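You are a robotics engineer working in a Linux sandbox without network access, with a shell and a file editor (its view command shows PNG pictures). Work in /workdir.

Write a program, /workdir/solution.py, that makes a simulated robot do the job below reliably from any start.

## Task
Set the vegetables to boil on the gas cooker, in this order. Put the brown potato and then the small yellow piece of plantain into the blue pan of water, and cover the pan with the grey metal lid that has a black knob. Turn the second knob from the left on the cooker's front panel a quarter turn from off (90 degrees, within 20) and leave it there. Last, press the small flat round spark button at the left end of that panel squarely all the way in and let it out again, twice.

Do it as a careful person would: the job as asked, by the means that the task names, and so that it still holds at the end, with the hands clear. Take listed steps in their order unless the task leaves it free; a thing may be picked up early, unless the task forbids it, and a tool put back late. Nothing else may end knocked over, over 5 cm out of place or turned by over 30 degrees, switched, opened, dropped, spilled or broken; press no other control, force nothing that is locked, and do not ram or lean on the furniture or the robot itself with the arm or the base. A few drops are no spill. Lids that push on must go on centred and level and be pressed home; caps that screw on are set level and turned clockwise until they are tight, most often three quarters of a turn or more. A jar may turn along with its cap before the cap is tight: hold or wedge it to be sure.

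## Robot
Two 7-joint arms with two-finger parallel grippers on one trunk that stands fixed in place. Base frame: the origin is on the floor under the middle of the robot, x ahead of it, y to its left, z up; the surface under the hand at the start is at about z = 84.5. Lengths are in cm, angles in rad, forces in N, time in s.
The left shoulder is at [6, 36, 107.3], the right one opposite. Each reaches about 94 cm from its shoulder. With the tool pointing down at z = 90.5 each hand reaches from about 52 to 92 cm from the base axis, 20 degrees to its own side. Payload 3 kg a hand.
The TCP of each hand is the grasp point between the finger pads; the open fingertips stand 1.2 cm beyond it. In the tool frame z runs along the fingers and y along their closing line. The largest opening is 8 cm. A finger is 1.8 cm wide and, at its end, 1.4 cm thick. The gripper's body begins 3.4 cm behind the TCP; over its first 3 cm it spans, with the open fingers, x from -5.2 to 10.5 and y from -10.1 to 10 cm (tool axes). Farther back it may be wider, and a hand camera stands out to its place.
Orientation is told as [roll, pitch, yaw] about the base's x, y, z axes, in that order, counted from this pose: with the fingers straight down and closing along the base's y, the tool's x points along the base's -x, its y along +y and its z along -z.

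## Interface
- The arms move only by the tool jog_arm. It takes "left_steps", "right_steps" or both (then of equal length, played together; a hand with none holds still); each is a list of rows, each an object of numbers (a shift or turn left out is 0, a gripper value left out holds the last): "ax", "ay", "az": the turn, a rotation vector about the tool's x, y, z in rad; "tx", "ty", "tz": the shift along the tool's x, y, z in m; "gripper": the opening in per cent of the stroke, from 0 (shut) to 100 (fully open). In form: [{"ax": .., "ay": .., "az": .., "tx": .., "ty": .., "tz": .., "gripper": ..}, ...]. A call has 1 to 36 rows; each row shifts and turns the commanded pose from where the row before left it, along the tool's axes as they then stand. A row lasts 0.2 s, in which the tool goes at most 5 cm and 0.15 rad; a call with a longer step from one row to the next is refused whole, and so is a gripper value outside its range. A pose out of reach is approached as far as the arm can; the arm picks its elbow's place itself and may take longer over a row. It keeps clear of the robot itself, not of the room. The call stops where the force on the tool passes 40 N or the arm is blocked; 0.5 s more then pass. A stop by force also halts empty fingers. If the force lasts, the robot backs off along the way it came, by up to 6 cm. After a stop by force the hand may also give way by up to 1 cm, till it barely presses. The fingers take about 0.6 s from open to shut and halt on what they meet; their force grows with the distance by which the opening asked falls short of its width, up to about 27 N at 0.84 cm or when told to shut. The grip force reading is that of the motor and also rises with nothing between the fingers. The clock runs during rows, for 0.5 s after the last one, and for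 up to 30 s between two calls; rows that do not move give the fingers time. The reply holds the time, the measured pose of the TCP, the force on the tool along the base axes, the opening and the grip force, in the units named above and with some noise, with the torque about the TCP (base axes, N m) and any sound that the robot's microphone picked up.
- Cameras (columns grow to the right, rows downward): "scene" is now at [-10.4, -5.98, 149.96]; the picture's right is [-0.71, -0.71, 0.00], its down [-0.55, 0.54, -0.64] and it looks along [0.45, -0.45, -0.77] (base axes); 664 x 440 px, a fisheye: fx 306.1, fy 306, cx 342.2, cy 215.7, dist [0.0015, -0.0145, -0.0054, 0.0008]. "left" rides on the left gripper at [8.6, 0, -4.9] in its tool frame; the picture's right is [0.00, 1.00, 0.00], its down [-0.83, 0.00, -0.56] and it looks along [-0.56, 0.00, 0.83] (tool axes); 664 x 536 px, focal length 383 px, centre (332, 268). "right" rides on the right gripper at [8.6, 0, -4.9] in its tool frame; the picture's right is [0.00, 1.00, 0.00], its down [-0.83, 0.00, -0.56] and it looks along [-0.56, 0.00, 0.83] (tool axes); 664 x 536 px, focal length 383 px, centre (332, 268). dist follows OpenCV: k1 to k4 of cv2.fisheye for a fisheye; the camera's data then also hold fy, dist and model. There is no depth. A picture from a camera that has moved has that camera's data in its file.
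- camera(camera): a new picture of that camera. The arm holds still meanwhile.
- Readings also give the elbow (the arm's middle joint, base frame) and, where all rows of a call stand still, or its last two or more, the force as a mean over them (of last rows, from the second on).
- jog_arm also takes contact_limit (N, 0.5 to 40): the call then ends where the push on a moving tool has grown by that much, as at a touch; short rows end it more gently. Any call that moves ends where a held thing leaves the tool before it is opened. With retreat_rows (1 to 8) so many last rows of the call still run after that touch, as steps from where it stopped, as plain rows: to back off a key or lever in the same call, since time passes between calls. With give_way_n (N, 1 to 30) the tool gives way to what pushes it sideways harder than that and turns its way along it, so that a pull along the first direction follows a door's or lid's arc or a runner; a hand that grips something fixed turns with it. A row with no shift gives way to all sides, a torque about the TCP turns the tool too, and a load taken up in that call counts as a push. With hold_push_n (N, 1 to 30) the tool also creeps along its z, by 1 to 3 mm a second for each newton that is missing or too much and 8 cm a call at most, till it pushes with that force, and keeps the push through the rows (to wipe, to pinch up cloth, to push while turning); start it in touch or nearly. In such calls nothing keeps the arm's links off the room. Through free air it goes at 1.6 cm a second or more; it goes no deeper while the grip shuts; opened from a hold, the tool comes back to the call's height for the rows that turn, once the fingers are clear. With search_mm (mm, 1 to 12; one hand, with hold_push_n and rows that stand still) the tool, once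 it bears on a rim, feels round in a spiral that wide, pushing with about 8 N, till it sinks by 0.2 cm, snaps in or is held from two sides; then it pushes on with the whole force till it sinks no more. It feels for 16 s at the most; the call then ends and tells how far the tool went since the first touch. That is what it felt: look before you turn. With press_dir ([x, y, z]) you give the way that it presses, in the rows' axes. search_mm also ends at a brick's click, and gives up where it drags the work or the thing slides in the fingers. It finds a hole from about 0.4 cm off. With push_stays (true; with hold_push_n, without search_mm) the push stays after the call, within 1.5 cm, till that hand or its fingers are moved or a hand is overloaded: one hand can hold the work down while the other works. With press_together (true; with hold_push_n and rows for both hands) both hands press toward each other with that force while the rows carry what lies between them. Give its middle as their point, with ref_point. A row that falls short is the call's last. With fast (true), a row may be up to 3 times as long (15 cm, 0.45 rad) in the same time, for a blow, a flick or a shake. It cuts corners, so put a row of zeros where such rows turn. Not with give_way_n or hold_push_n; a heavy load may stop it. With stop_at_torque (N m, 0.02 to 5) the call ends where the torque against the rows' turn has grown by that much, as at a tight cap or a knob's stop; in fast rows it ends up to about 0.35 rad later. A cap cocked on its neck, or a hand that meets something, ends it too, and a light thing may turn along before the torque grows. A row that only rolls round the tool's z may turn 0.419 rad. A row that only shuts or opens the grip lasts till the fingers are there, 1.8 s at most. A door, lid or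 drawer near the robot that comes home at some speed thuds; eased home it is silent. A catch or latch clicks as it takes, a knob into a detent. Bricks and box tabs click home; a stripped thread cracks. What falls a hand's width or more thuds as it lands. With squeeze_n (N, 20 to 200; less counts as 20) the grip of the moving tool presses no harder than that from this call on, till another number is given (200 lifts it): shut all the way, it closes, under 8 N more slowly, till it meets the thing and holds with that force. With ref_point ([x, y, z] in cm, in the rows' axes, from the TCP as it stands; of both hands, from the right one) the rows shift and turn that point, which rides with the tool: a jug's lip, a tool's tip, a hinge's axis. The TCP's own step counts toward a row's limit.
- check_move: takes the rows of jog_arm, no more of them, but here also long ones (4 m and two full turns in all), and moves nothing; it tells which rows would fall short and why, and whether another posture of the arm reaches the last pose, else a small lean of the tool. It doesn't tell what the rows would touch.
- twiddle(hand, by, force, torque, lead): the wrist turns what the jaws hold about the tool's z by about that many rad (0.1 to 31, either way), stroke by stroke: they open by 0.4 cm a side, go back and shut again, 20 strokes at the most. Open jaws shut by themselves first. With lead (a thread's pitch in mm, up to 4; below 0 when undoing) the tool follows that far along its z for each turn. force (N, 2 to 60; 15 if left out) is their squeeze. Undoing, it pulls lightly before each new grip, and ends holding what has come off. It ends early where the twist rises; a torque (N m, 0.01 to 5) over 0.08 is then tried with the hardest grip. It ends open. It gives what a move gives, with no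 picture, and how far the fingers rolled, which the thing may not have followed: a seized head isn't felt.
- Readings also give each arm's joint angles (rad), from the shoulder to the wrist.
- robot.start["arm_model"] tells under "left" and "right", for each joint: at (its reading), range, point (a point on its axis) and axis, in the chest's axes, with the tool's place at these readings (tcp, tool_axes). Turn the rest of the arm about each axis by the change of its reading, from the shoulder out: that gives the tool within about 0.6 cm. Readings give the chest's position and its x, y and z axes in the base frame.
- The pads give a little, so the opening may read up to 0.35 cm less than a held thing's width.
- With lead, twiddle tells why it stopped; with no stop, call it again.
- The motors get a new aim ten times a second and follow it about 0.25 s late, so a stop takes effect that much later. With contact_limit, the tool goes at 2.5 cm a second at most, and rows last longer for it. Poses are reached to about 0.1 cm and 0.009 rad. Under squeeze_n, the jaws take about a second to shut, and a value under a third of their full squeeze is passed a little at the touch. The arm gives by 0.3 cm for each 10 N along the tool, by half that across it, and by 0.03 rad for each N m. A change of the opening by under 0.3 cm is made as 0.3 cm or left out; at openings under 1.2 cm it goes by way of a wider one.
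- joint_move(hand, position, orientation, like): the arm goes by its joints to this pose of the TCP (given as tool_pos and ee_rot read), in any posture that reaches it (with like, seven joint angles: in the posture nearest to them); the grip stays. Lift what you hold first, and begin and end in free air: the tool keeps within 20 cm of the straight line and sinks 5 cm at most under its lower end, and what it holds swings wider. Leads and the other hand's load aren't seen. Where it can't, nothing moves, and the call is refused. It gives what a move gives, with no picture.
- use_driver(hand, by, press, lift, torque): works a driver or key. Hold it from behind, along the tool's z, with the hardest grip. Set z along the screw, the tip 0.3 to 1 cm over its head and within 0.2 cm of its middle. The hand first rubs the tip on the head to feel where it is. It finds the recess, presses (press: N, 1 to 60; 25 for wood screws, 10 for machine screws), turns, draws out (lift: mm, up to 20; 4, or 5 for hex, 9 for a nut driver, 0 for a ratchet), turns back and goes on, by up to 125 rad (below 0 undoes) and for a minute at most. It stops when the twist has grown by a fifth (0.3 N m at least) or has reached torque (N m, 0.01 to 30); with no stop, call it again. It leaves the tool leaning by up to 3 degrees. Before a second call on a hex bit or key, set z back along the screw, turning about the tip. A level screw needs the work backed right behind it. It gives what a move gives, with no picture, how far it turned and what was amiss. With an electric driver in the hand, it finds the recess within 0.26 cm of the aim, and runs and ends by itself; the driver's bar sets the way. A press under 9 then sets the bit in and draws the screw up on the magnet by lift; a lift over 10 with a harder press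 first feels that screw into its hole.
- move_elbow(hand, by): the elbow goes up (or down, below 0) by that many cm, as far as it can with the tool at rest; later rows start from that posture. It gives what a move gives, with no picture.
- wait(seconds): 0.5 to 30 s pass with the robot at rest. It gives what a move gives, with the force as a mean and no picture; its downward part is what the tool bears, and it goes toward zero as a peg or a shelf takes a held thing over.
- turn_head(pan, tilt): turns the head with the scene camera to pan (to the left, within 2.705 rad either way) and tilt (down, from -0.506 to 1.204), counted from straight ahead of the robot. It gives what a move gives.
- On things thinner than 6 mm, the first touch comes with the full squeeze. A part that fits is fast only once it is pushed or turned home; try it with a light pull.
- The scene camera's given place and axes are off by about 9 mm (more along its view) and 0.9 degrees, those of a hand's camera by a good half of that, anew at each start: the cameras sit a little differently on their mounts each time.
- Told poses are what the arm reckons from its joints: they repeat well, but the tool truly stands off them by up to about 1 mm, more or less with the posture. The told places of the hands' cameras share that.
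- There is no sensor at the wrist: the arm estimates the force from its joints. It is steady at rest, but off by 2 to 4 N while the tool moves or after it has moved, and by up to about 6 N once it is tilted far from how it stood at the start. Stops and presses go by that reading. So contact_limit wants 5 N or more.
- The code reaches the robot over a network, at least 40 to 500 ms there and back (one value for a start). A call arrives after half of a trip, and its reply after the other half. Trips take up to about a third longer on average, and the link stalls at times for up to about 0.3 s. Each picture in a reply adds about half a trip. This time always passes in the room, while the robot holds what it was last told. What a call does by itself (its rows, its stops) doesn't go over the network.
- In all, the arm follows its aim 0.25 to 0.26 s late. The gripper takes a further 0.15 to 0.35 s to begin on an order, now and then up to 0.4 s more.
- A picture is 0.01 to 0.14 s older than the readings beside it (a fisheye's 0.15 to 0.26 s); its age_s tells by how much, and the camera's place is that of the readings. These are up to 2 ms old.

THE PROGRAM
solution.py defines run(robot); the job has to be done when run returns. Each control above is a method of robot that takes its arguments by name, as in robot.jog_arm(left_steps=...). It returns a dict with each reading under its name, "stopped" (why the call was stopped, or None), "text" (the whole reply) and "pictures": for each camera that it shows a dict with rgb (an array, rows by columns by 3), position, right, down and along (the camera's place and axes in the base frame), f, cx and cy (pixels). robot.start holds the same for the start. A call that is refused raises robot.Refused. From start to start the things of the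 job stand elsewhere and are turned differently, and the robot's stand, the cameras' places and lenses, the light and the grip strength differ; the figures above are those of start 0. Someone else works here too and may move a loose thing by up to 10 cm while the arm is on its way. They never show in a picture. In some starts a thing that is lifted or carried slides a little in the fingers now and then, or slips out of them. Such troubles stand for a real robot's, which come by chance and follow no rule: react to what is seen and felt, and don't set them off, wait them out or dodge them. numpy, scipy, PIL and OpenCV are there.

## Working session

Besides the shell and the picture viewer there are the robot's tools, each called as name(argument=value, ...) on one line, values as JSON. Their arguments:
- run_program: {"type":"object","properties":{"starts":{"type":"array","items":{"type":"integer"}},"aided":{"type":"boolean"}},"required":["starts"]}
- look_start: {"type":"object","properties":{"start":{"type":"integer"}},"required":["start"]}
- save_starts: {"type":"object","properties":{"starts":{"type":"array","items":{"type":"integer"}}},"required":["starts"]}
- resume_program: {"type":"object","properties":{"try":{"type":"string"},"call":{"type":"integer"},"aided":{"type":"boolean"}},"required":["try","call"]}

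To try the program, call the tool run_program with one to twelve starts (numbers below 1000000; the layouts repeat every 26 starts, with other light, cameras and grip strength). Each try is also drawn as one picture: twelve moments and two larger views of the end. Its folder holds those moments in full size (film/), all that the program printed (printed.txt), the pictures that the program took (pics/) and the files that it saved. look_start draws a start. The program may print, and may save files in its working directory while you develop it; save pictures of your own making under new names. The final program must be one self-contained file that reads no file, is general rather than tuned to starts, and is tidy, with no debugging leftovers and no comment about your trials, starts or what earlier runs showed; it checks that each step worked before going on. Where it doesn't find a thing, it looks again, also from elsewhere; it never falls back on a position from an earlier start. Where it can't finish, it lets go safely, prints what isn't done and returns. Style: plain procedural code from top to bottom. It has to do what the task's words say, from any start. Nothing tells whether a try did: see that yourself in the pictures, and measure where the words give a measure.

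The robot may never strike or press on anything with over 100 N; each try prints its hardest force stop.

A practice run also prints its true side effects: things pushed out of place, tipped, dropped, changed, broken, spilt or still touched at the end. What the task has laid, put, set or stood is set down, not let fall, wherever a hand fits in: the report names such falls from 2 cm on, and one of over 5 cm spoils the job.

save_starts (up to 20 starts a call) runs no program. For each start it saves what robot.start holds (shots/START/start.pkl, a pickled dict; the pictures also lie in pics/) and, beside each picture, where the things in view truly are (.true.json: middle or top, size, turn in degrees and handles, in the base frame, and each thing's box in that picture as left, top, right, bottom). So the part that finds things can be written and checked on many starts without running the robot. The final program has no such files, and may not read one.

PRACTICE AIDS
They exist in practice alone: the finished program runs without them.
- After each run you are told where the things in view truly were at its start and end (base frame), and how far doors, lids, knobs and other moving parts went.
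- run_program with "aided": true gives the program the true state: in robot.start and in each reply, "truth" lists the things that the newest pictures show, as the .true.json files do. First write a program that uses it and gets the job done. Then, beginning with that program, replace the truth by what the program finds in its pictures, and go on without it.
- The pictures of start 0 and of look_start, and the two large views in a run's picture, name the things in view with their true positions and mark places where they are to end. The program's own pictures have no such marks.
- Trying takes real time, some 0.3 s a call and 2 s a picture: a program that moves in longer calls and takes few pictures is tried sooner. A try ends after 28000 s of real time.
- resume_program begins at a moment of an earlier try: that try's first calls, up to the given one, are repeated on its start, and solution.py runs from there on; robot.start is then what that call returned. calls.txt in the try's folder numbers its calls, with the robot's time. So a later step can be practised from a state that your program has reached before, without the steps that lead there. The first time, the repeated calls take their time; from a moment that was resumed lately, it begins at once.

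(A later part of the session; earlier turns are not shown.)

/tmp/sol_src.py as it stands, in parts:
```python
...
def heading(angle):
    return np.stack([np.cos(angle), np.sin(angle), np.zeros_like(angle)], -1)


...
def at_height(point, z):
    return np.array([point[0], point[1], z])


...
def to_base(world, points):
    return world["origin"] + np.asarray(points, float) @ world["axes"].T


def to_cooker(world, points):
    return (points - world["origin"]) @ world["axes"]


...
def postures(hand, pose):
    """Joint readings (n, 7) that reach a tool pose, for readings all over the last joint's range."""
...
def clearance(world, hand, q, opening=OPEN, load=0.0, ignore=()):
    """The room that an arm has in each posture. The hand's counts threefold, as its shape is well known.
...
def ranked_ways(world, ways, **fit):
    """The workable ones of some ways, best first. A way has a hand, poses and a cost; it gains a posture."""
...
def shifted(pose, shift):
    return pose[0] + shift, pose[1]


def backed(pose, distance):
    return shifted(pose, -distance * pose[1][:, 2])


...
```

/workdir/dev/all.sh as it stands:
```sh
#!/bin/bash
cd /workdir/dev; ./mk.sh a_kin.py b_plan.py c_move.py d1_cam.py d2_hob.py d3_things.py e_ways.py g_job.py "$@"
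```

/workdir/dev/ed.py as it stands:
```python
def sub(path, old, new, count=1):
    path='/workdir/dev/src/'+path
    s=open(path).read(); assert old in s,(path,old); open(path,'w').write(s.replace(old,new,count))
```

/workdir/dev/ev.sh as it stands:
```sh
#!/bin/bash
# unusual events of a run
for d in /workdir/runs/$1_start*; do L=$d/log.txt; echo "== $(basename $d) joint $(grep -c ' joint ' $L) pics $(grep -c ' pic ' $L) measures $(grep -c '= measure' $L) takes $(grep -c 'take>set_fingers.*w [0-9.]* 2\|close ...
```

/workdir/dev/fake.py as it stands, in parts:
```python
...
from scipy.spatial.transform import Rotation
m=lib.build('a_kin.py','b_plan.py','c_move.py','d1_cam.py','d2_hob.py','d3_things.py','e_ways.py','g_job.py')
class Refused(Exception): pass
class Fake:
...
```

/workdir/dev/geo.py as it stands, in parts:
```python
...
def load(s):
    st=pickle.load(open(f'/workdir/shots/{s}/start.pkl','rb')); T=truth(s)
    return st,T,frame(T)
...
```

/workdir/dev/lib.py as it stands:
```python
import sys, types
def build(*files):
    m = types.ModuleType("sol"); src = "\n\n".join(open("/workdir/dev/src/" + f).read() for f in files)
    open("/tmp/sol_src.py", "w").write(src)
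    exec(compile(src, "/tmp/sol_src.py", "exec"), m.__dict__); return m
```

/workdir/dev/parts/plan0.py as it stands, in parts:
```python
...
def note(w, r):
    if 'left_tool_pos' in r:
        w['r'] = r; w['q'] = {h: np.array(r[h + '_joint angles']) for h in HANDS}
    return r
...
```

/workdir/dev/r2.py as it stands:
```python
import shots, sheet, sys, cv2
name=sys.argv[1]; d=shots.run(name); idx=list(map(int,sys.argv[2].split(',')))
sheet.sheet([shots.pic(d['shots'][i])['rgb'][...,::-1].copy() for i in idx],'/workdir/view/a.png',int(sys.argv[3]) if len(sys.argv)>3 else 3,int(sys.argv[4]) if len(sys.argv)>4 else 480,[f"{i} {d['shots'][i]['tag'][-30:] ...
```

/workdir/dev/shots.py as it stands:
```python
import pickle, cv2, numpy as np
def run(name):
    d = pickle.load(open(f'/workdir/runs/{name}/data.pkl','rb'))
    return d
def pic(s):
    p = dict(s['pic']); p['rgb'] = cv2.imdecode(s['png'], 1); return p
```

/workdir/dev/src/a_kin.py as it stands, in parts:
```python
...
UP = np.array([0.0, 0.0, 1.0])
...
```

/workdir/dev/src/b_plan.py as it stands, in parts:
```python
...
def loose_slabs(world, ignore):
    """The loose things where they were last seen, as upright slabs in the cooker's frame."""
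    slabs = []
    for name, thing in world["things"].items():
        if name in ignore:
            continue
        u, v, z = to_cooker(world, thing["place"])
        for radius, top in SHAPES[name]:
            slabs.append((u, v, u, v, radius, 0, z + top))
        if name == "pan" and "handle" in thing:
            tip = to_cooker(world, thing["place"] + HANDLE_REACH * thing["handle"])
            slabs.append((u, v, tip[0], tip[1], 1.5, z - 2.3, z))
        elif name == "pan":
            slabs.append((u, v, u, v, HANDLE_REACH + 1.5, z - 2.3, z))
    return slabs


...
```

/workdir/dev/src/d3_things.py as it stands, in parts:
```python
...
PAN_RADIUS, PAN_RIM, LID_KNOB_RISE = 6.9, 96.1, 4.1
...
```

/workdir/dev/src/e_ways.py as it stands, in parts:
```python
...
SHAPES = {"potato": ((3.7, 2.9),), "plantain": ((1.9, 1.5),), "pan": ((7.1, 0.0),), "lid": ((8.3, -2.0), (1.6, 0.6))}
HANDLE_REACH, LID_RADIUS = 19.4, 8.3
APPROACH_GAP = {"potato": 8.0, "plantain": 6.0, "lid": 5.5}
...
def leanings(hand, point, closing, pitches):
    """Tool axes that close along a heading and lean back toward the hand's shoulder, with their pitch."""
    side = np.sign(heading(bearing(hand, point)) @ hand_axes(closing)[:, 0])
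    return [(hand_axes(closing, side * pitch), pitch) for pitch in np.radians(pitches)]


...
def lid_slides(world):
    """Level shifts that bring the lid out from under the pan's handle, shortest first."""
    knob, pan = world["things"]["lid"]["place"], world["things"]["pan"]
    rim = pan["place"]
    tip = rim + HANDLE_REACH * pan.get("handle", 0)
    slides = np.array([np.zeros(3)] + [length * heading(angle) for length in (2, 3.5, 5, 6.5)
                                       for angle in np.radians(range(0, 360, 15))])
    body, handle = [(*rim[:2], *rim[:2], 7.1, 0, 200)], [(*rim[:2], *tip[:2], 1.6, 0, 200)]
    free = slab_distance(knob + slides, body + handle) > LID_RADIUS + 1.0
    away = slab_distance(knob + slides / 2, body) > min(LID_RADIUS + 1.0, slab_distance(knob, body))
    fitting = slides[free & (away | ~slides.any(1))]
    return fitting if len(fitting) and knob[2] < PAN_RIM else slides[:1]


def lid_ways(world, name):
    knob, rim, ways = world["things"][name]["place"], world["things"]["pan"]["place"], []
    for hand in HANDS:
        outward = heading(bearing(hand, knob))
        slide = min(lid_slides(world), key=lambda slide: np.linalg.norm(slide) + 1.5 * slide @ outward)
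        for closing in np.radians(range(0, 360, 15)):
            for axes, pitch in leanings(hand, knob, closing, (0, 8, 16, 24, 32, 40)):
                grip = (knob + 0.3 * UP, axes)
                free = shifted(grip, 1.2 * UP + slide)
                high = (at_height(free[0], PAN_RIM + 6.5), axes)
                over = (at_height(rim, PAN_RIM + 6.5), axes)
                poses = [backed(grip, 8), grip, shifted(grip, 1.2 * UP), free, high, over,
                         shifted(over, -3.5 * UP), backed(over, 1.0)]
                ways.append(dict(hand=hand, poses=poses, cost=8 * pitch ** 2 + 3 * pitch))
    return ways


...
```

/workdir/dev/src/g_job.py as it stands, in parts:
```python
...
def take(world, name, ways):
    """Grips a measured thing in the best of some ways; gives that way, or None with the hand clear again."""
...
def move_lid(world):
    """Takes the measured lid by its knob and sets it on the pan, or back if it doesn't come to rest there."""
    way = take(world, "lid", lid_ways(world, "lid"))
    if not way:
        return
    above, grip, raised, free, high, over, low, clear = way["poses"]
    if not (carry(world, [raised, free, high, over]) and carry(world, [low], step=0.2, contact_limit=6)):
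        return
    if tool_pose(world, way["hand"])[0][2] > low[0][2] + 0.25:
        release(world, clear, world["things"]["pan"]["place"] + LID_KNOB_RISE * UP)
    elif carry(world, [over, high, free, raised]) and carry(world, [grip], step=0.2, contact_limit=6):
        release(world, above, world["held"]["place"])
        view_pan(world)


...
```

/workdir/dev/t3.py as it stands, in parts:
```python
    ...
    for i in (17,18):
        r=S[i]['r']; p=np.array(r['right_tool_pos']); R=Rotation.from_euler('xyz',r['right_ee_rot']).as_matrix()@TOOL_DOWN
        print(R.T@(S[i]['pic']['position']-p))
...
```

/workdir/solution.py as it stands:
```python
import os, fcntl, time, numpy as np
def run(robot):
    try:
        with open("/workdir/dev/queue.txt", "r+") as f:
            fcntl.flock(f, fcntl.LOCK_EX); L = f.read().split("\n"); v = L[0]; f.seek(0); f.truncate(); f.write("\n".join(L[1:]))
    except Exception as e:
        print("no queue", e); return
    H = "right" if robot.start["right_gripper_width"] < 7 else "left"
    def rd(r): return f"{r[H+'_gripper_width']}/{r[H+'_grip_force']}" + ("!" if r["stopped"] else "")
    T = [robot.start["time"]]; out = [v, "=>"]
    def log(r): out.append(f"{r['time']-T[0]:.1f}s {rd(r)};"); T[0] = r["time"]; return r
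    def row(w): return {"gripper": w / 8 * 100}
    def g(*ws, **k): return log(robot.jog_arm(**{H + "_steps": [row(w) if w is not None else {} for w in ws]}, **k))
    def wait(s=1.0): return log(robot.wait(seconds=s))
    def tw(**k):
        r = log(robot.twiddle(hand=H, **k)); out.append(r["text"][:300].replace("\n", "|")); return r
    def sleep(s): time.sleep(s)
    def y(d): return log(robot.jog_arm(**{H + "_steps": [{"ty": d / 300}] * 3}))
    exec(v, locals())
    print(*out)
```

```bash
cd /workdir/dev; python - <<'E'
from ed import sub
sub('e_ways.py','''        for closing in np.radians(range(0, 360, 15)):
            for axes, pitch in leanings(hand, knob, closing, (0, 8, 16, 24, 32, 40)):
                grip = (knob + 0.3 * UP, axes)
                free = shifted(grip, 1.2 * UP + slide)
                high = (at_height(free[0], PAN_RIM + 6.5), axes)
                over = (at_height(rim, PAN_RIM + 6.5), axes)
                poses = [backed(grip, 8), grip, shifted(grip, 1.2 * UP), free, high, over,
                         shifted(over, -3.5 * UP), backed(over, 1.0)]
                ways.append(dict(hand=hand, poses=poses, cost=8 * pitch ** 2 + 3 * pitch))
''','''        for closing, short in itertools.product(np.radians(np.arange(0, 360, 7.5)), (0.3, 0.7)):
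            for axes, pitch in leanings(hand, knob, closing, (0, 8, 14, 19, 24, 29, 35, 42)):
                grip = (knob + short * UP, axes)
                free = shifted(grip, 1.2 * UP + slide)
                high, over = ((at_height(place, PAN_RIM + 6.2 + short), axes) for place in (free[0], rim))
                poses = [backed(grip, 8), grip, shifted(grip, 1.2 * UP), free, high, over,
                         shifted(over, -3.5 * UP), backed(over, 1.0)]
                ways.append(dict(hand=hand, poses=poses, cost=8 * pitch ** 2 + 3 * pitch + 6 * (short - 0.3)))
''')
E
cat > t13.py <<'E'
import fake, numpy as np, sys, time
m=fake.m
F=fake.Fake(13); rng=np.random.default_rng(0)
for o in [(58.3,-48.8),(58.5,-48.7),(58.5,-48.7),(58.5,-48.7),(60,-50),(63.5,-43.7),(63.5,-48.7),(58.5,-53.7),(53.5,-48.7),(63.5,-33.7),(63.5,-3.7),(68.5,-13.7),(48.5,-3.7)]:
    w=dict(robot=F,readings=F.start,random=np.random.default_rng(0),origin=np.array([*o,0]),axes=np.eye(3),things={},parked=set(),held=None); w['in pan']={'potato':0,'plantain':0}
    j=lambda s: np.r_[rng.normal(size=2)*s,0]
    w['things']['pan']=dict(place=m.to_base(w,(18.7,6.4,96.1))+j(.2),handle=m.heading(-np.pi/2+rng.normal()*.04)); w['things']['lid']=dict(place=m.to_base(w,(26.2,-17.2,91.7))+j(.2))
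    t=time.process_time(); r=m.ranked_ways(w,m.lid_ways(w,'lid'),opening=5.5,ignore=('lid','other arm'))
    print(o,len(r),[(x['hand'][0],round(x['total'],1),round(np.degrees(np.arccos(-x['poses'][1][1][2,2]))),round(x['poses'][1][0][2],1)) for x in r[:3]],'%.1fs'%(time.process_time()-t))
E
OMP_NUM_THREADS=1 python t13.py
```

```text
(58.3, -48.8) 2 [('r', np.float64(6.7), 24, np.float64(92.0)), ('r', np.float64(7.9), 24, np.float64(92.4))] 3.8s
(58.5, -48.7) 4 [('r', np.float64(3.9), 19, np.float64(92.0)), ('r', np.float64(5.4), 19, np.float64(92.0)), ('r', np.float64(7.1), 19, np.float64(92.0))] 1.9s
(58.5, -48.7) 9 [('r', np.float64(3.1), 19, np.float64(92.0)), ('r', np.float64(3.2), 19, np.float64(92.0)), ('r', np.float64(3.3), 19, np.float64(92.0))] 1.0s
(58.5, -48.7) 8 [('r', np.float64(5.0), 24, np.float64(92.0)), ('r', np.float64(5.7), 24, np.float64(92.0)), ('r', np.float64(6.7), 24, np.float64(92.0))] 3.2s
(60, -50) 0 [] 5.4s
(63.5, -43.7) 0 [] 3.9s
(63.5, -48.7) 0 [] 2.2s
(58.5, -53.7) 0 [] 4.4s
(53.5, -48.7) 8 [('r', np.float64(2.3), 14, np.float64(92.0)), ('r', np.float64(2.7), 14, np.float64(92.0)), ('r', np.float64(3.0), 14, np.float64(92.0))] 1.5s
(63.5, -33.7) 4 [('r', np.float64(4.6), 19, np.float64(92.0)), ('r', np.float64(6.3), 19, np.float64(92.0)), ('r', np.float64(6.8), 19, np.float64(92.0))] 2.1s
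(63.5, -3.7) 6 [('r', np.float64(5.8), 24, np.float64(92.0)), ('r', np.float64(6.1), 24, np.float64(92.0)), ('r', np.float64(7.4), 19, np.float64(92.0))] 3.4s
(68.5, -13.7) 0 [] 6.7s
(48.5, -3.7) 20 [('r', np.float64(1.8), 0, np.float64(92.0)), ('r', np.float64(1.8), 0, np.float64(92.0)), ('r', np.float64(1.8), 0, np.float64(92.0))] 1.7s
```

```bash
cd /workdir/dev; sed -i 's/^for o in .*/for o in [(58.5+rng.normal()*.15,-48.7+rng.normal()*.15) for _ in range(16)]:/' t13.py; sed -i "s/print(o,len(r),.*/print(len(r),round(r[0]['total'],1) if r else None,end=' | ')/" t13.py; OMP_NUM_THREADS=1 python t13.py; cat /workdir/dev/all.sh >/dev/null; ./all.sh z_debug.py
```

```text
10 4.4 | 4 5.7 | 2 4.7 | 3 7.5 | 7 4.0 | 6 4.7 | 2 5.2 | 8 3.5 | 4 5.5 | 1 5.2 | 6 4.4 | 0 None | 2 10.0 | 8 4.0 | 3 4.2 | 2 5.5 | 
```

```bash
cd /workdir; python - <<'E'
import json,glob
f=sorted(glob.glob('shots/13/pics/*.true.json'))
for x in f[:3]:
    d=json.load(open(x)); d=d if isinstance(d,list) else d.get('things',d)
    for t in d:
        if 'pan' in t['name'] and 'milk' in t['name'] or 'lid' in t['name']: print(t)
E
cd dev; python r2.py /workdir/runs/029_start13 $(grep -h " pic " /workdir/runs/029_start13/log.txt | grep cover_pan | head -3 | awk '{print $3}' | tr '\n' ',' | sed 's/,$//') 3 560
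```

```text
{'name': 'milk pan', 'centre': [77.0, -49.4, 91.9], 'size': [28.4, 13.7, 8.5], 'yaw': -90.0, 'tilt': 0, 'foot_top_z': [87.6, 96.1], 'handles': [[77.0, -58.0, 94.9]], 'box': [0, 306, 131, 409]}
{'name': 'pot lid', 'centre': [84.5, -66.0, 89.9], 'size': [16.6, 16.6, 4.6], 'yaw': -90.0, 'tilt': 0, 'foot_top_z': [87.6, 92.2], 'handles': [[84.5, -66.0, 91.6]], 'box': [0, 355, 16, 398]}
{'name': 'milk pan', 'centre': [77.0, -49.4, 91.9], 'size': [28.4, 13.7, 8.5], 'yaw': -90.0, 'tilt': 0, 'foot_top_z': [87.6, 96.1], 'handles': [[77.0, -58.0, 94.9]], 'box': [266, 365, 486, 480]}
{'name': 'pot lid', 'centre': [84.5, -66.0, 89.9], 'size': [16.6, 16.6, 4.6], 'yaw': -90.0, 'tilt': 0, 'foot_top_z': [87.6, 92.2], 'handles': [[84.5, -66.0, 91.6]], 'box': [207, 392, 315, 458]}
{'name': 'milk pan', 'centre': [77.0, -49.4, 91.9], 'size': [28.4, 13.7, 8.5], 'yaw': -90.0, 'tilt': 0, 'foot_top_z': [87.6, 96.1], 'handles': [[77.0, -58.0, 94.9]], 'box': [438, 270, 513, 316]}
{'name': 'pot lid', 'centre': [84.5, -66.0, 89.9], 'size': [16.6, 16.6, 4.6], 'yaw': -90.0, 'tilt': 0, 'foot_top_z': [87.6, 92.2], 'handles': [[84.5, -66.0, 91.6]], 'box': [484, 272, 524, 301]}Traceback (most recent call last):
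  File "/workdir/dev/r2.py", line 2, in <module>
    name=sys.argv[1]; d=shots.run(name); idx=list(map(int,sys.argv[2].split(',')))
                        ~~~~~~~~~^^^^^^
  File "/workdir/dev/shots.py", line 3, in run
    d = pickle.load(open(f'/workdir/runs/{name}/data.pkl','rb'))
                    ~~~~^^^^^^^^^^^^^^^^^^^^^^^^^^^^^^^^^^^^^^^
FileNotFoundError: [Errno 2] No such file or directory: '/workdir/runs//workdir/runs/029_start13/data.pkl'
```

View /workdir/view/a.png

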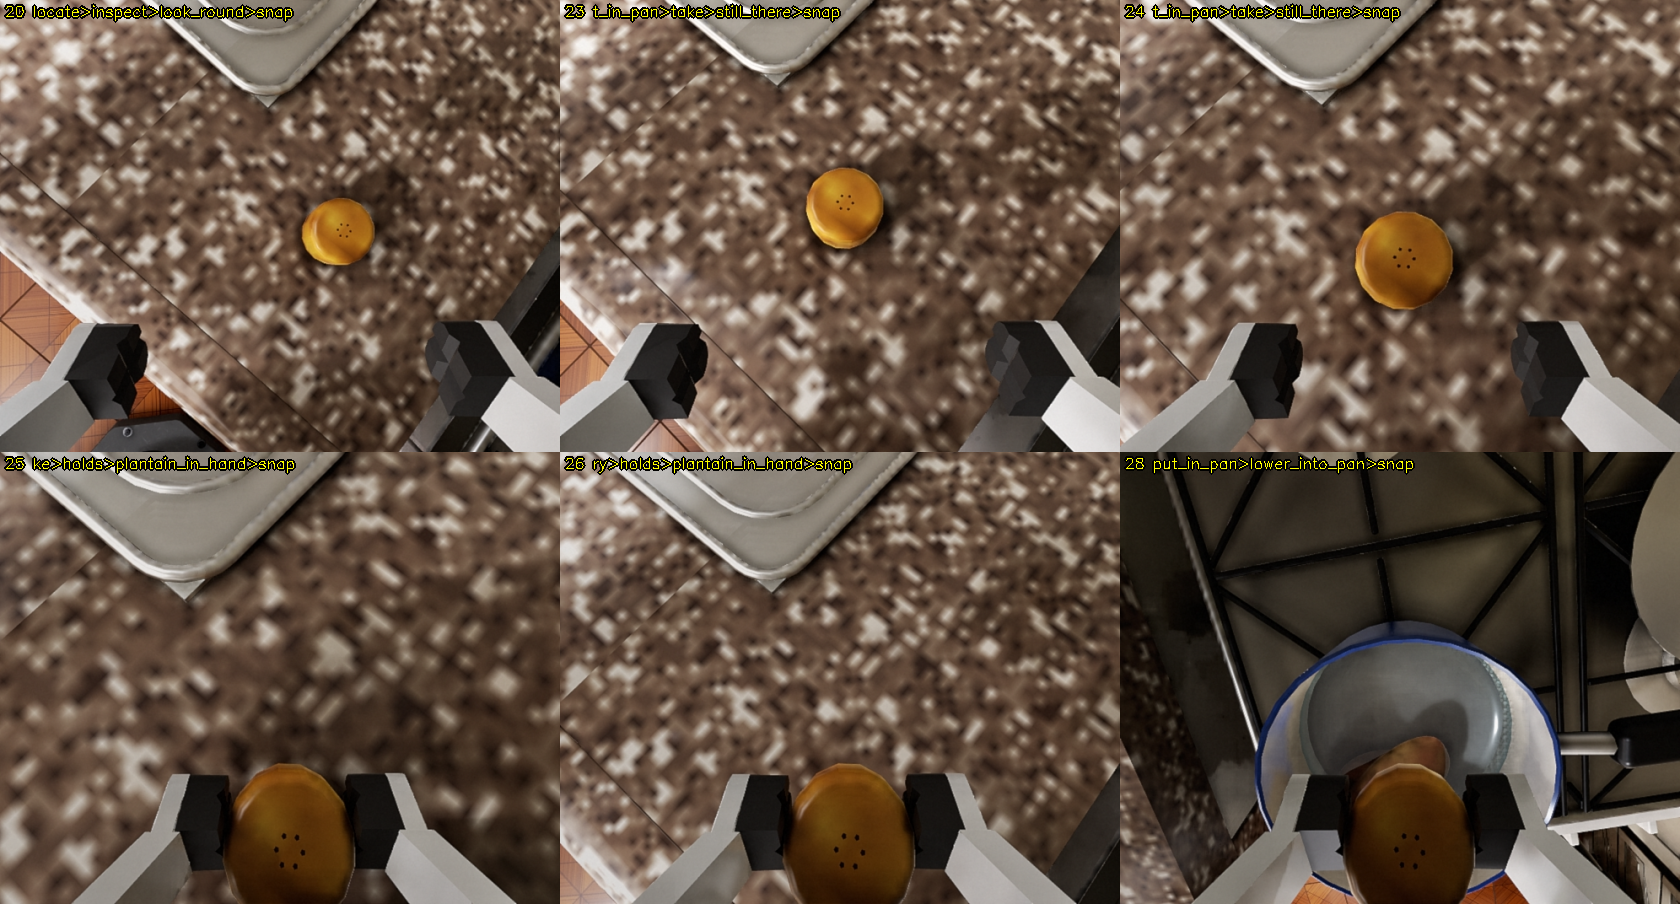

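```bash
cd /workdir/dev; python r2.py 029_start13 $(grep -h " pic " /workdir/runs/029_start13/log.txt | grep cover_pan | head -3 | awk '{print $3}' | tr '\n' ',' | sed 's/,$//') 3 560
```

```text
(no output)
```

View /workdir/view/a.png

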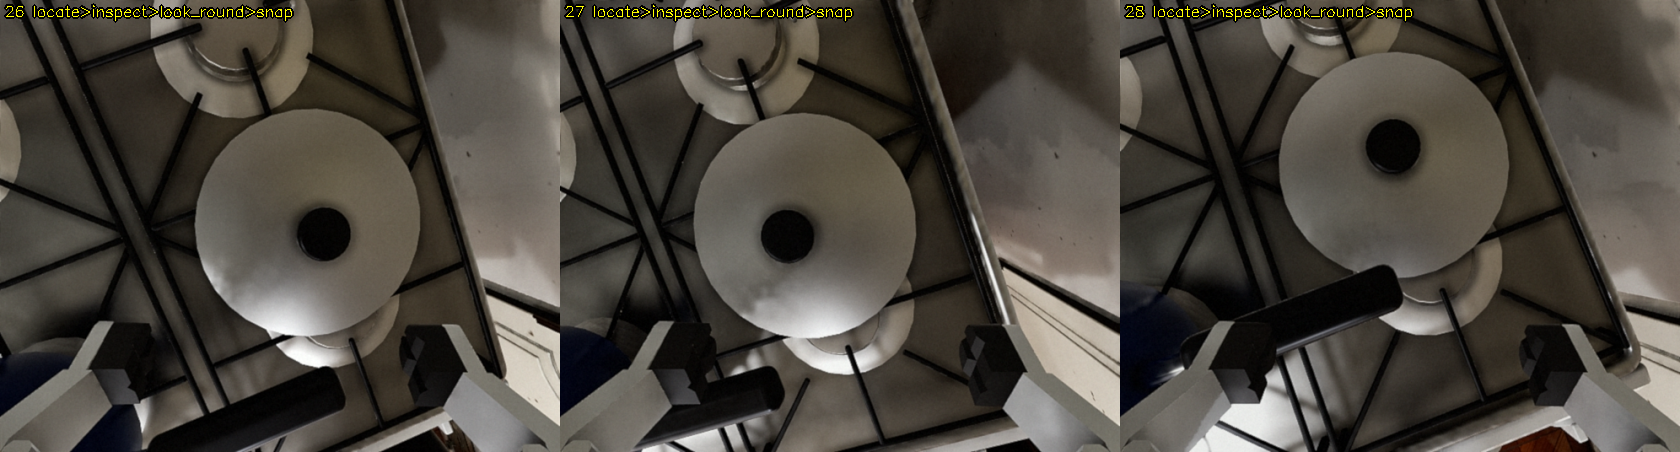

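```bash
cd /workdir/dev; python - <<'E'
from ed import sub
sub('b_plan.py','''slabs.append((u, v, tip[0], tip[1], 1.5, z - 2.3, z))''','''slabs.append((u, v, tip[0], tip[1], 1.2, z - 2.3, z - 0.3))''')
sub('e_ways.py','HANDLE_REACH, LID_RADIUS = 19.4, 8.3','HANDLE_REACH, LID_RADIUS = 20.0, 8.3')
sub('e_ways.py','[(*rim[:2], *tip[:2], 1.6, 0, 200)]','[(*rim[:2], *tip[:2], 1.3, 0, 200)]')
E
OMP_NUM_THREADS=1 python t13.py; ./all.sh z_debug.py
```

```text
9 4.6 | 4 4.0 | 4 4.4 | 4 6.9 | 8 3.8 | 9 4.3 | 3 3.7 | 8 3.2 | 4 4.1 | 3 4.3 | 8 3.7 | 0 None | 1 6.6 | 8 3.7 | 4 3.8 | 2 5.0 | 
```

```bash
cd /workdir/dev; cat > t13b.py <<'E'
import fake, numpy as np, sys, time
m=fake.m
F=fake.Fake(13); rng=np.random.default_rng(0)
for i,o in enumerate([(58.5+rng.normal()*.15,-48.7+rng.normal()*.15) for _ in range(16)]):
    w=dict(robot=F,readings=F.start,random=np.random.default_rng(0),origin=np.array([*o,0]),axes=np.eye(3),things={},parked=set(),held=None); w['in pan']={'potato':0,'plantain':0}
    j=lambda s: np.r_[rng.normal(size=2)*s,0]
    w['things']['pan']=dict(place=m.to_base(w,(18.7,6.4,96.1))+j(.2),handle=m.heading(-np.pi/2+rng.normal()*.04)); w['things']['lid']=dict(place=m.to_base(w,(26.2,-17.2,91.7))+j(.2))
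    if i!=11: continue
    print(o,{k:(m.to_cooker(w,v['place']).round(2),v.get('handle')) for k,v in w['things'].items()})
    fit=dict(opening=5.5,ignore=('lid','other arm')); rows=[]
    for way in m.lid_ways(w,'lid'):
        if way['hand']!='right': continue
        Q=[m.postures('right',p) for p in way['poses']]
        if min(map(len,Q))==0: continue
        best=[round(float(m.clearance(w,'right',q,**fit).max()),1) for q in Q]
        a=way['poses'][1][1]; rows.append((min(best),np.round(a[:,2],2).tolist(),np.round(a[:,1],2).tolist(),best,(way['poses'][3][0]-way['poses'][2][0]).round(1).tolist()))
    for r in sorted(rows)[::-1][:8]: print(r)
E
OMP_NUM_THREADS=1 python t13b.py
```

```text
(58.40022079897701, -48.64727348948605) {'pan': (array([18.96,  6.25, 96.1 ]), array([ 0.06751291, -0.9977184 ,  0.        ])), 'lid': (array([ 26.14, -16.89,  91.7 ]), None)}
(1.6, [0.39, -0.11, -0.91], [0.26, 0.97, 0.0], [9.8, 1.6, 3.9, 8.4, 6.7, 5.8, 6.4, 4.9], [1.3, -4.8, 0.0])
(1.3, [0.4, -0.05, -0.91], [0.13, 0.99, 0.0], [8.5, 1.3, 4.0, 7.7, 6.8, 6.0, 6.4, 5.2], [1.3, -4.8, 0.0])
(0.8, [0.38, -0.16, -0.91], [0.38, 0.92, 0.0], [9.7, 0.8, 2.2, 4.3, 6.5, 5.6, 6.4, 4.7], [1.3, -4.8, 0.0])
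(0.6, [0.47, -0.13, -0.87], [0.26, 0.97, 0.0], [8.5, 0.6, 3.2, 8.5, 8.4, 7.0, 6.4, 6.2], [1.3, -4.8, 0.0])
(0.6, [0.4, -0.05, -0.91], [0.13, 0.99, 0.0], [8.3, 0.6, 3.0, 6.9, 7.2, 6.4, 5.2, 5.6], [1.3, -4.8, 0.0])
(0.6, [0.39, -0.11, -0.91], [0.26, 0.97, 0.0], [9.2, 0.6, 3.7, 8.4, 7.1, 6.2, 5.2, 5.3], [1.3, -4.8, 0.0])
(0.1, [0.35, -0.2, -0.91], [0.5, 0.87, 0.0], [9.8, 0.1, 0.1, 0.1, 6.3, 5.6, 6.4, 4.7], [1.3, -4.8, 0.0])
(-0.1, [0.47, -0.13, -0.87], [0.26, 0.97, 0.0], [7.5, -0.1, 2.3, 8.0, 8.5, 7.3, 5.2, 6.6], [1.3, -4.8, 0.0])
```

```bash
cd /workdir/dev; python - <<'E'
from ed import sub
sub('g_job.py','''    way = take(world, "lid", lid_ways(world, "lid"))
    if not way:
        return
''','''    way = take(world, "lid", lid_ways(world, "lid"))
    if not way:
        del world["things"]["pan"]["handle"]
        return
''')
import geo, numpy as np
Z=[]
for n in range(26):
    st,T,(o,R)=geo.load(n); Z.append((st['left_tool_pos'][2],st['right_tool_pos'][2]))
print(np.round(Z).astype(int).tolist())
E
./all.sh z_debug.py
```

```text
[[119, 125], [127, 120], [126, 119], [128, 121], [118, 119], [125, 118], [122, 125], [127, 123], [120, 127], [121, 128], [122, 127], [119, 125], [123, 120], [127, 118], [123, 125], [123, 127], [119, 119], [127, 120], [123, 123], [128, 124], [121, 123], [125, 119], [119, 124], [119, 125], [125, 119], [123, 122]]
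```

run_program(starts=[13,3,5,6,7,8], aided=true)

```text
start 13: the program ran to its end; ended at 401 s after 211 calls; force stops 0; side effects: none; picture: runs/076_start13/film.png
truly, at the start (base frame, cm): potato middle [96.0, -11.4, 91.2], turned 5.0 degrees; milk pan middle [77.0, -49.4, 91.9], turned -90.0 degrees; fried plantain piece middle [71.1, -18.8, 89.9], turned -82.0 degrees; pot lid middle [84.5, -66.0, 89.9], turned -90.0 degrees; front left ring knob middle [58.5, -48.7, 79.8], turned to 0.0 degrees (shut 0.0, open 150.0); spark button middle [59.3, -33.4, 79.6], slid to -0.0 (shut 0.0, open 0.3); front right ring knob middle [58.5, -56.7, 79.8], turned to 0.0 degrees (shut 0.0, open 150.0); back right ring knob middle [58.5, -64.7, 79.8], turned to 0.0 degrees (shut 0.0, open 150.0); back left ring knob middle [58.5, -40.7, 79.8], turned to 0.0 degrees (shut 0.0, open 150.0)
truly, at the end (base frame, cm): potato middle [77.1, -39.9, 90.5], turned -108.0 degrees; milk pan middle [77.0, -49.4, 91.9], turned -90.0 degrees; fried plantain piece middle [78.9, -45.6, 89.4], turned -114.0 degrees; pot lid middle [84.5, -66.0, 89.9], turned -90.0 degrees; front left ring knob middle [58.5, -48.7, 79.8], turned to 0.0 degrees (shut 0.0, open 150.0); spark button middle [59.3, -33.4, 79.6], slid to -0.0 (shut 0.0, open 0.3)
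truly, parts that move: front left ring knob turns from 0 (shut) to 150 (open) degrees: 0 at the start, 0 to 0 on the way, 0 at the end; spark button slides from 0 (shut) to 3 (open) mm: -0 at the start, -0 to -0 on the way, -0 at the end; front right ring knob turns from 0 (shut) to 150 (open) degrees: 0 at the start, 0 to 0 on the way, 0 at the end; back right ring knob turns from 0 (shut) to 150 (open) degrees: 0 at the start, 0 to 0 on the way, 0 at the end; back left ring knob turns from 0 (shut) to 150 (open) degrees: 0 at the start, 0 to 0 on the way, 0 at the end; oven knob turns from 0 (shut) to 190 (open) degrees: 0 at the start, 0 to 0 on the way, 0 at the end; hot tap turns from 0 (shut) to 120 (open) degrees: 0 at the start, 0 to 0 on the way, 0 at the end; oven door turns from 0 (shut) to 88 (open) degrees: -0 at the start, -0 to -0 on the way, -0 at the end
Stopped: the lid could not be set on the pan. Not done: lid on the pan, knob a quarter turn, spark button twice.

start 3: the program ran to its end; ended at 320 s after 200 calls; force stops 0; side effects: plantain piece broken; picture: runs/076_start3/film.png
truly, at the start (base frame, cm): potato middle [91.8, 27.3, 91.2], turned -35.0 degrees; milk pan middle [72.0, -14.4, 91.9], turned -90.0 degrees; fried plantain piece middle [62.9, 20.9, 89.9], turned -66.0 degrees; pot lid middle [79.5, -31.0, 89.9], turned -90.0 degrees; front left ring knob middle [53.5, -13.7, 79.8], turned to 0.0 degrees (shut 0.0, open 150.0); spark button middle [54.3, 1.6, 79.6], slid to -0.0 (shut 0.0, open 0.3); burner cap middle [72.0, -31.0, 86.3], turned -90.0 degrees; front right ring knob middle [53.5, -21.7, 79.8], turned to 0.0 degrees (shut 0.0, open 150.0); back right ring knob middle [53.5, -29.7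, 79.8], turned to 0.0 degrees (shut 0.0, open 150.0); pan support middle [83.5, -31.0, 86.1], turned -90.0 degrees; oven knob middle [53.5, -38.2, 79.8], turned to 0.0 degrees (shut 0.0, open 190.0)
truly, at the end (base frame, cm): milk pan middle [72.0, -14.4, 91.9], turned -90.0 degrees; pot lid middle [72.2, -7.2, 98.4], turned -90.0 degrees; front left ring knob middle [53.5, -13.7, 79.8], turned to 90.3 degrees (shut 0.0, open 150.0); spark button middle [54.3, 1.6, 79.6], slid to -0.0 (shut 0.0, open 0.3)
truly, parts that move: front left ring knob turns from 0 (shut) to 150 (open) degrees: 0 at the start, 0 to 90.3 on the way, 90.3 at the end; spark button slides from 0 (shut) to 3 (open) mm: -0 at the start, -0 to 3 on the way, -0 at the end; front right ring knob turns from 0 (shut) to 150 (open) degrees: 0 at the start, 0 to 0 on the way, 0 at the end; back right ring knob turns from 0 (shut) to 150 (open) degrees: 0 at the start, 0 to 0 on the way, 0 at the end; oven knob turns from 0 (shut) to 190 (open) degrees: 0 at the start, 0 to 0 on the way, 0 at the end; back left ring knob turns from 0 (shut) to 150 (open) degrees: 0 at the start, 0 to 0 on the way, 0 at the end; tap spout turns from -50 (shut) to 50 (open) degrees: -42 at the start, -42 to -42 on the way, -42 at the end; oven door turns from 0 (shut) to 88 (open) degrees: -0 at the start, -0 to -0 on the way, -0 at the end
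All steps are done.

start 5: the program ran to its end; ended at 321 s after 209 calls; force stops 0; side effects: none; picture: runs/076_start5/film.png
truly, at the start (base frame, cm): potato middle [59.9, 25.3, 91.2], turned -8.0 degrees; milk pan middle [67.0, -19.4, 91.9], turned -90.0 degrees; fried plantain piece middle [72.7, 9.9, 89.9], turned 122.0 degrees; pot lid middle [74.5, -36.0, 89.9], turned -90.0 degrees; front left ring knob middle [48.5, -18.7, 79.8], turned to 0.0 degrees (shut 0.0, open 150.0); spark button middle [49.3, -3.4, 79.6], slid to -0.0 (shut 0.0, open 0.3); front right ring knob middle [48.5, -26.7, 79.8], turned to 0.0 degrees (shut 0.0, open 150.0); back right ring knob middle [48.5, -34.7, 79.8], turned to 0.0 degrees (shut 0.0, open 150.0); burner cap middle [67.0, -36.0, 86.3], turned -90.0 degrees; oven knob middle [48.5, -43.2, 79.8], turned to 0.0 degrees (shut 0.0, open 190.0); back left ring knob middle [48.5, -10.7, 79.8], turned to 0.0 degrees (shut 0.0, open 150.0)
truly, at the end (base frame, cm): milk pan middle [67.0, -19.4, 91.9], turned -90.0 degrees; pot lid middle [66.9, -12.4, 98.4], turned -90.0 degrees; front left ring knob middle [48.5, -18.7, 79.8], turned to 90.0 degrees (shut 0.0, open 150.0)
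truly, parts that move: front left ring knob turns from 0 (shut) to 150 (open) degrees: 0 at the start, 0 to 90 on the way, 90 at the end; spark button slides from 0 (shut) to 3 (open) mm: -0 at the start, -0 to 3 on the way, -0 at the end; front right ring knob turns from 0 (shut) to 150 (open) degrees: 0 at the start, 0 to 0 on the way, 0 at the end; back right ring knob turns from 0 (shut) to 150 (open) degrees: 0 at the start, 0 to 0 on the way, 0 at the end; oven knob turns from 0 (shut) to 190 (open) degrees: 0 at the start, 0 to 0 on the way, 0 at the end; back left ring knob turns from 0 (shut) to 150 (open) degrees: 0 at the start, 0 to 0 on the way, 0 at the end; oven door turns from 0 (shut) to 88 (open) degrees: -0 at the start, -0 to -0 on the way, -0 at the end
All steps are done.

start 6: the program ran to its end; ended at 288 s after 176 calls; force stops 0; side effects: none; picture: runs/076_start6/film.png
truly, at the start (base frame, cm): potato middle [60.1, 30.1, 91.2], turned -32.0 degrees; milk pan middle [72.0, -14.4, 91.9], turned -90.0 degrees; fried plantain piece middle [63.7, 20.8, 89.9], turned 45.0 degrees; pot lid middle [79.5, -31.0, 89.9], turned -90.0 degrees; front left ring knob middle [53.5, -13.7, 79.8], turned to 0.0 degrees (shut 0.0, open 150.0); spark button middle [54.3, 1.6, 79.6], slid to -0.0 (shut 0.0, open 0.3); burner cap middle [72.0, -31.0, 86.3], turned -90.0 degrees
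truly, at the end (base frame, cm): milk pan middle [72.0, -14.4, 91.9], turned -90.0 degrees; pot lid middle [72.0, -7.4, 98.4], turned -90.0 degrees; front left ring knob middle [53.5, -13.7, 79.8], turned to 90.1 degrees (shut 0.0, open 150.0); spark button middle [54.3, 1.6, 79.6], slid to -0.0 (shut 0.0, open 0.3)
truly, parts that move: front left ring knob turns from 0 (shut) to 150 (open) degrees: 0 at the start, 0 to 90.1 on the way, 90.1 at the end; spark button slides from 0 (shut) to 3 (open) mm: -0 at the start, -0 to 3 on the way, -0 at the end; front right ring knob turns from 0 (shut) to 150 (open) degrees: 0 at the start, 0 to 0 on the way, 0 at the end; back right ring knob turns from 0 (shut) to 150 (open) degrees: 0 at the start, 0 to 0 on the way, 0 at the end; oven knob turns from 0 (shut) to 190 (open) degrees: 0 at the start, 0 to 0 on the way, 0 at the end; back left ring knob turns from 0 (shut) to 150 (open) degrees: 0 at the start, 0 to 0 on the way, 0 at the end; oven door turns from 0 (shut) to 88 (open) degrees: -0 at the start, -0 to -0 on the way, -0 at the end
All steps are done.

start 7: the program ran to its end; ended at 278 s after 175 calls; force stops 0; side effects: none; picture: runs/076_start7/film.png
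truly, at the start (base frame, cm): potato middle [57.2, 23.0, 91.2], turned -125.0 degrees; milk pan middle [72.0, -9.4, 91.9], turned -90.0 degrees; fried plantain piece middle [65.0, 31.8, 89.9], turned -109.0 degrees; pot lid middle [79.5, -26.0, 89.9], turned -90.0 degrees; front left ring knob middle [53.5, -8.7, 79.8], turned to 0.0 degrees (shut 0.0, open 150.0); spark button middle [54.3, 6.6, 79.6], slid to -0.0 (shut 0.0, open 0.3); burner cap middle [72.0, -26.0, 86.3], turned -90.0 degrees; pan support middle [83.5, -26.0, 86.1], turned -90.0 degrees; back right ring knob middle [53.5, -24.7, 79.8], turned to 0.0 degrees (shut 0.0, open 150.0); front right ring knob middle [53.5, -16.7, 79.8], turned to 0.0 degrees (shut 0.0, open 150.0); oven knob middle [53.5, -33.2, 79.8], turned to 0.0 degrees (shut 0.0, open 190.0)
truly, at the end (base frame, cm): milk pan middle [72.0, -9.3, 91.9], turned -90.0 degrees; pot lid middle [72.0, -2.3, 98.4], turned -90.0 degrees; front left ring knob middle [53.5, -8.7, 79.8], turned to 90.2 degrees (shut 0.0, open 150.0); spark button middle [54.3, 6.6, 79.6], slid to -0.0 (shut 0.0, open 0.3)
truly, parts that move: front left ring knob turns from 0 (shut) to 150 (open) degrees: 0 at the start, 0 to 90.2 on the way, 90.2 at the end; spark button slides from 0 (shut) to 3 (open) mm: -0 at the start, -0 to 3 on the way, -0 at the end; back right ring knob turns from 0 (shut) to 150 (open) degrees: 0 at the start, 0 to 0 on the way, 0 at the end; front right ring knob turns from 0 (shut) to 150 (open) degrees: 0 at the start, 0 to 0 on the way, 0 at the end; oven knob turns from 0 (shut) to 190 (open) degrees: 0 at the start, 0 to 0 on the way, 0 at the end; back left ring knob turns from 0 (shut) to 150 (open) degrees: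 0 at the start, 0 to 0 on the way, 0 at the end; oven door turns from 0 (shut) to 88 (open) degrees: -0 at the start, -0 to -0 on the way, -0 at the end; microwave door turns from 0 (shut) to 95 (open) degrees: 0 at the start, 0 to 0 on the way, 0 at the end
All steps are done.

start 8: the program ran to its end; ended at 244 s after 160 calls; force stops 0; side effects: none; picture: runs/076_start8/film.png
truly, at the start (base frame, cm): potato middle [90.7, 31.8, 91.2], turned 135.0 degrees; milk pan middle [72.0, -4.4, 91.9], turned -90.0 degrees; fried plantain piece middle [69.5, 29.2, 89.9], turned 126.0 degrees; pot lid middle [79.5, -21.0, 89.9], turned -90.0 degrees; front left ring knob middle [53.5, -3.7, 79.8], turned to 0.0 degrees (shut 0.0, open 150.0); spark button middle [54.3, 11.6, 79.6], slid to -0.0 (shut 0.0, open 0.3)
truly, at the end (base frame, cm): milk pan middle [72.0, -4.4, 91.9], turned -90.0 degrees; pot lid middle [72.0, 2.5, 98.4], turned -90.0 degrees; front left ring knob middle [53.5, -3.7, 79.8], turned to 90.4 degrees (shut 0.0, open 150.0); spark button middle [54.3, 11.6, 79.6], slid to -0.0 (shut 0.0, open 0.3); oven knob middle [53.5, -28.2, 79.8], turned to 0.0 degrees (shut 0.0, open 190.0); back right ring knob middle [53.5, -19.7, 79.8], turned to 0.0 degrees (shut 0.0, open 150.0)
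truly, parts that move: front left ring knob turns from 0 (shut) to 150 (open) degrees: 0 at the start, 0 to 90.4 on the way, 90.4 at the end; spark button slides from 0 (shut) to 3 (open) mm: -0 at the start, -0 to 3 on the way, -0 at the end; oven knob turns from 0 (shut) to 190 (open) degrees: 0 at the start, 0 to 0 on the way, 0 at the end; back right ring knob turns from 0 (shut) to 150 (open) degrees: 0 at the start, 0 to 0 on the way, 0 at the end; front right ring knob turns from 0 (shut) to 150 (open) degrees: 0 at the start, 0 to 0 on the way, 0 at the end; back left ring knob turns from 0 (shut) to 150 (open) degrees: 0 at the start, 0 to 0 on the way, 0 at the end; oven door turns from 0 (shut) to 88 (open) degrees: -0 at the start, -0 to -0 on the way, -0 at the end; sink cupboard right door turns from 0 (shut) to 105 (open) degrees: 0 at the start, 0 to 0 on the way, 0 at the end
All steps are done.
```

```bash
cd /workdir/dev; ./ev.sh 076
```

```text
== 076_start13 joint 23 pics 74 measures 9 takes 2 Stopped: the lid could not be set on the pan. Not done: lid on the pan, knob a q
4 t13 jog_a r survey>search>reach>jog [17.3, -2.7, 107.4] w 8.02 0.1 F [-3.2, 2.2, -0.1] 
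5 pic 0 right survey>survey>search>snap
6 t16 jog_a r survey>search>reach>jog [11.5, -17.8, 107.4] w 8.02 0.0 F [-1.1, 1.9, 0.0] 
7 pic 1 right survey>survey>search>snap
41 t63 jog_a r lower_into_pan>jog [18.8, 8.5, 93.9] w 5.36 24.1 F [1.4, 1.3, -0.6] STOP row 17 (right hand): the force on the tool changed by as much as was asked; the commanded pose now 
   = sight lid -> None cpu 0.0
   = still_there right lid -> False cpu 0.0
   = sight lid -> None cpu 0.0
   = still_there right lid -> False cpu 0.0
   = sight lid -> None cpu 0.0
   = still_there right lid -> False cpu 0.0
   = sight lid -> None cpu 0.0
== 076_start3 joint 81 pics 34 measures 4 takes 2 All steps are done.
91 t148 jog_a l take>close_gently>set_fingers [9.9, 34.6, 91.2] w 3.1 0.1 F [0.5, 0.5, 0.2] STOP row 1 (left hand): the held thing left the tool; 
== 076_start5 joint 86 pics 35 measures 4 takes 3 All steps are done.
== 076_start6 joint 58 pics 34 measures 4 takes 1 All steps are done.
== 076_start7 joint 55 pics 34 measures 4 takes 1 All steps are done.
== 076_start8 joint 41 pics 34 measures 4 takes 1 All steps are done.
```

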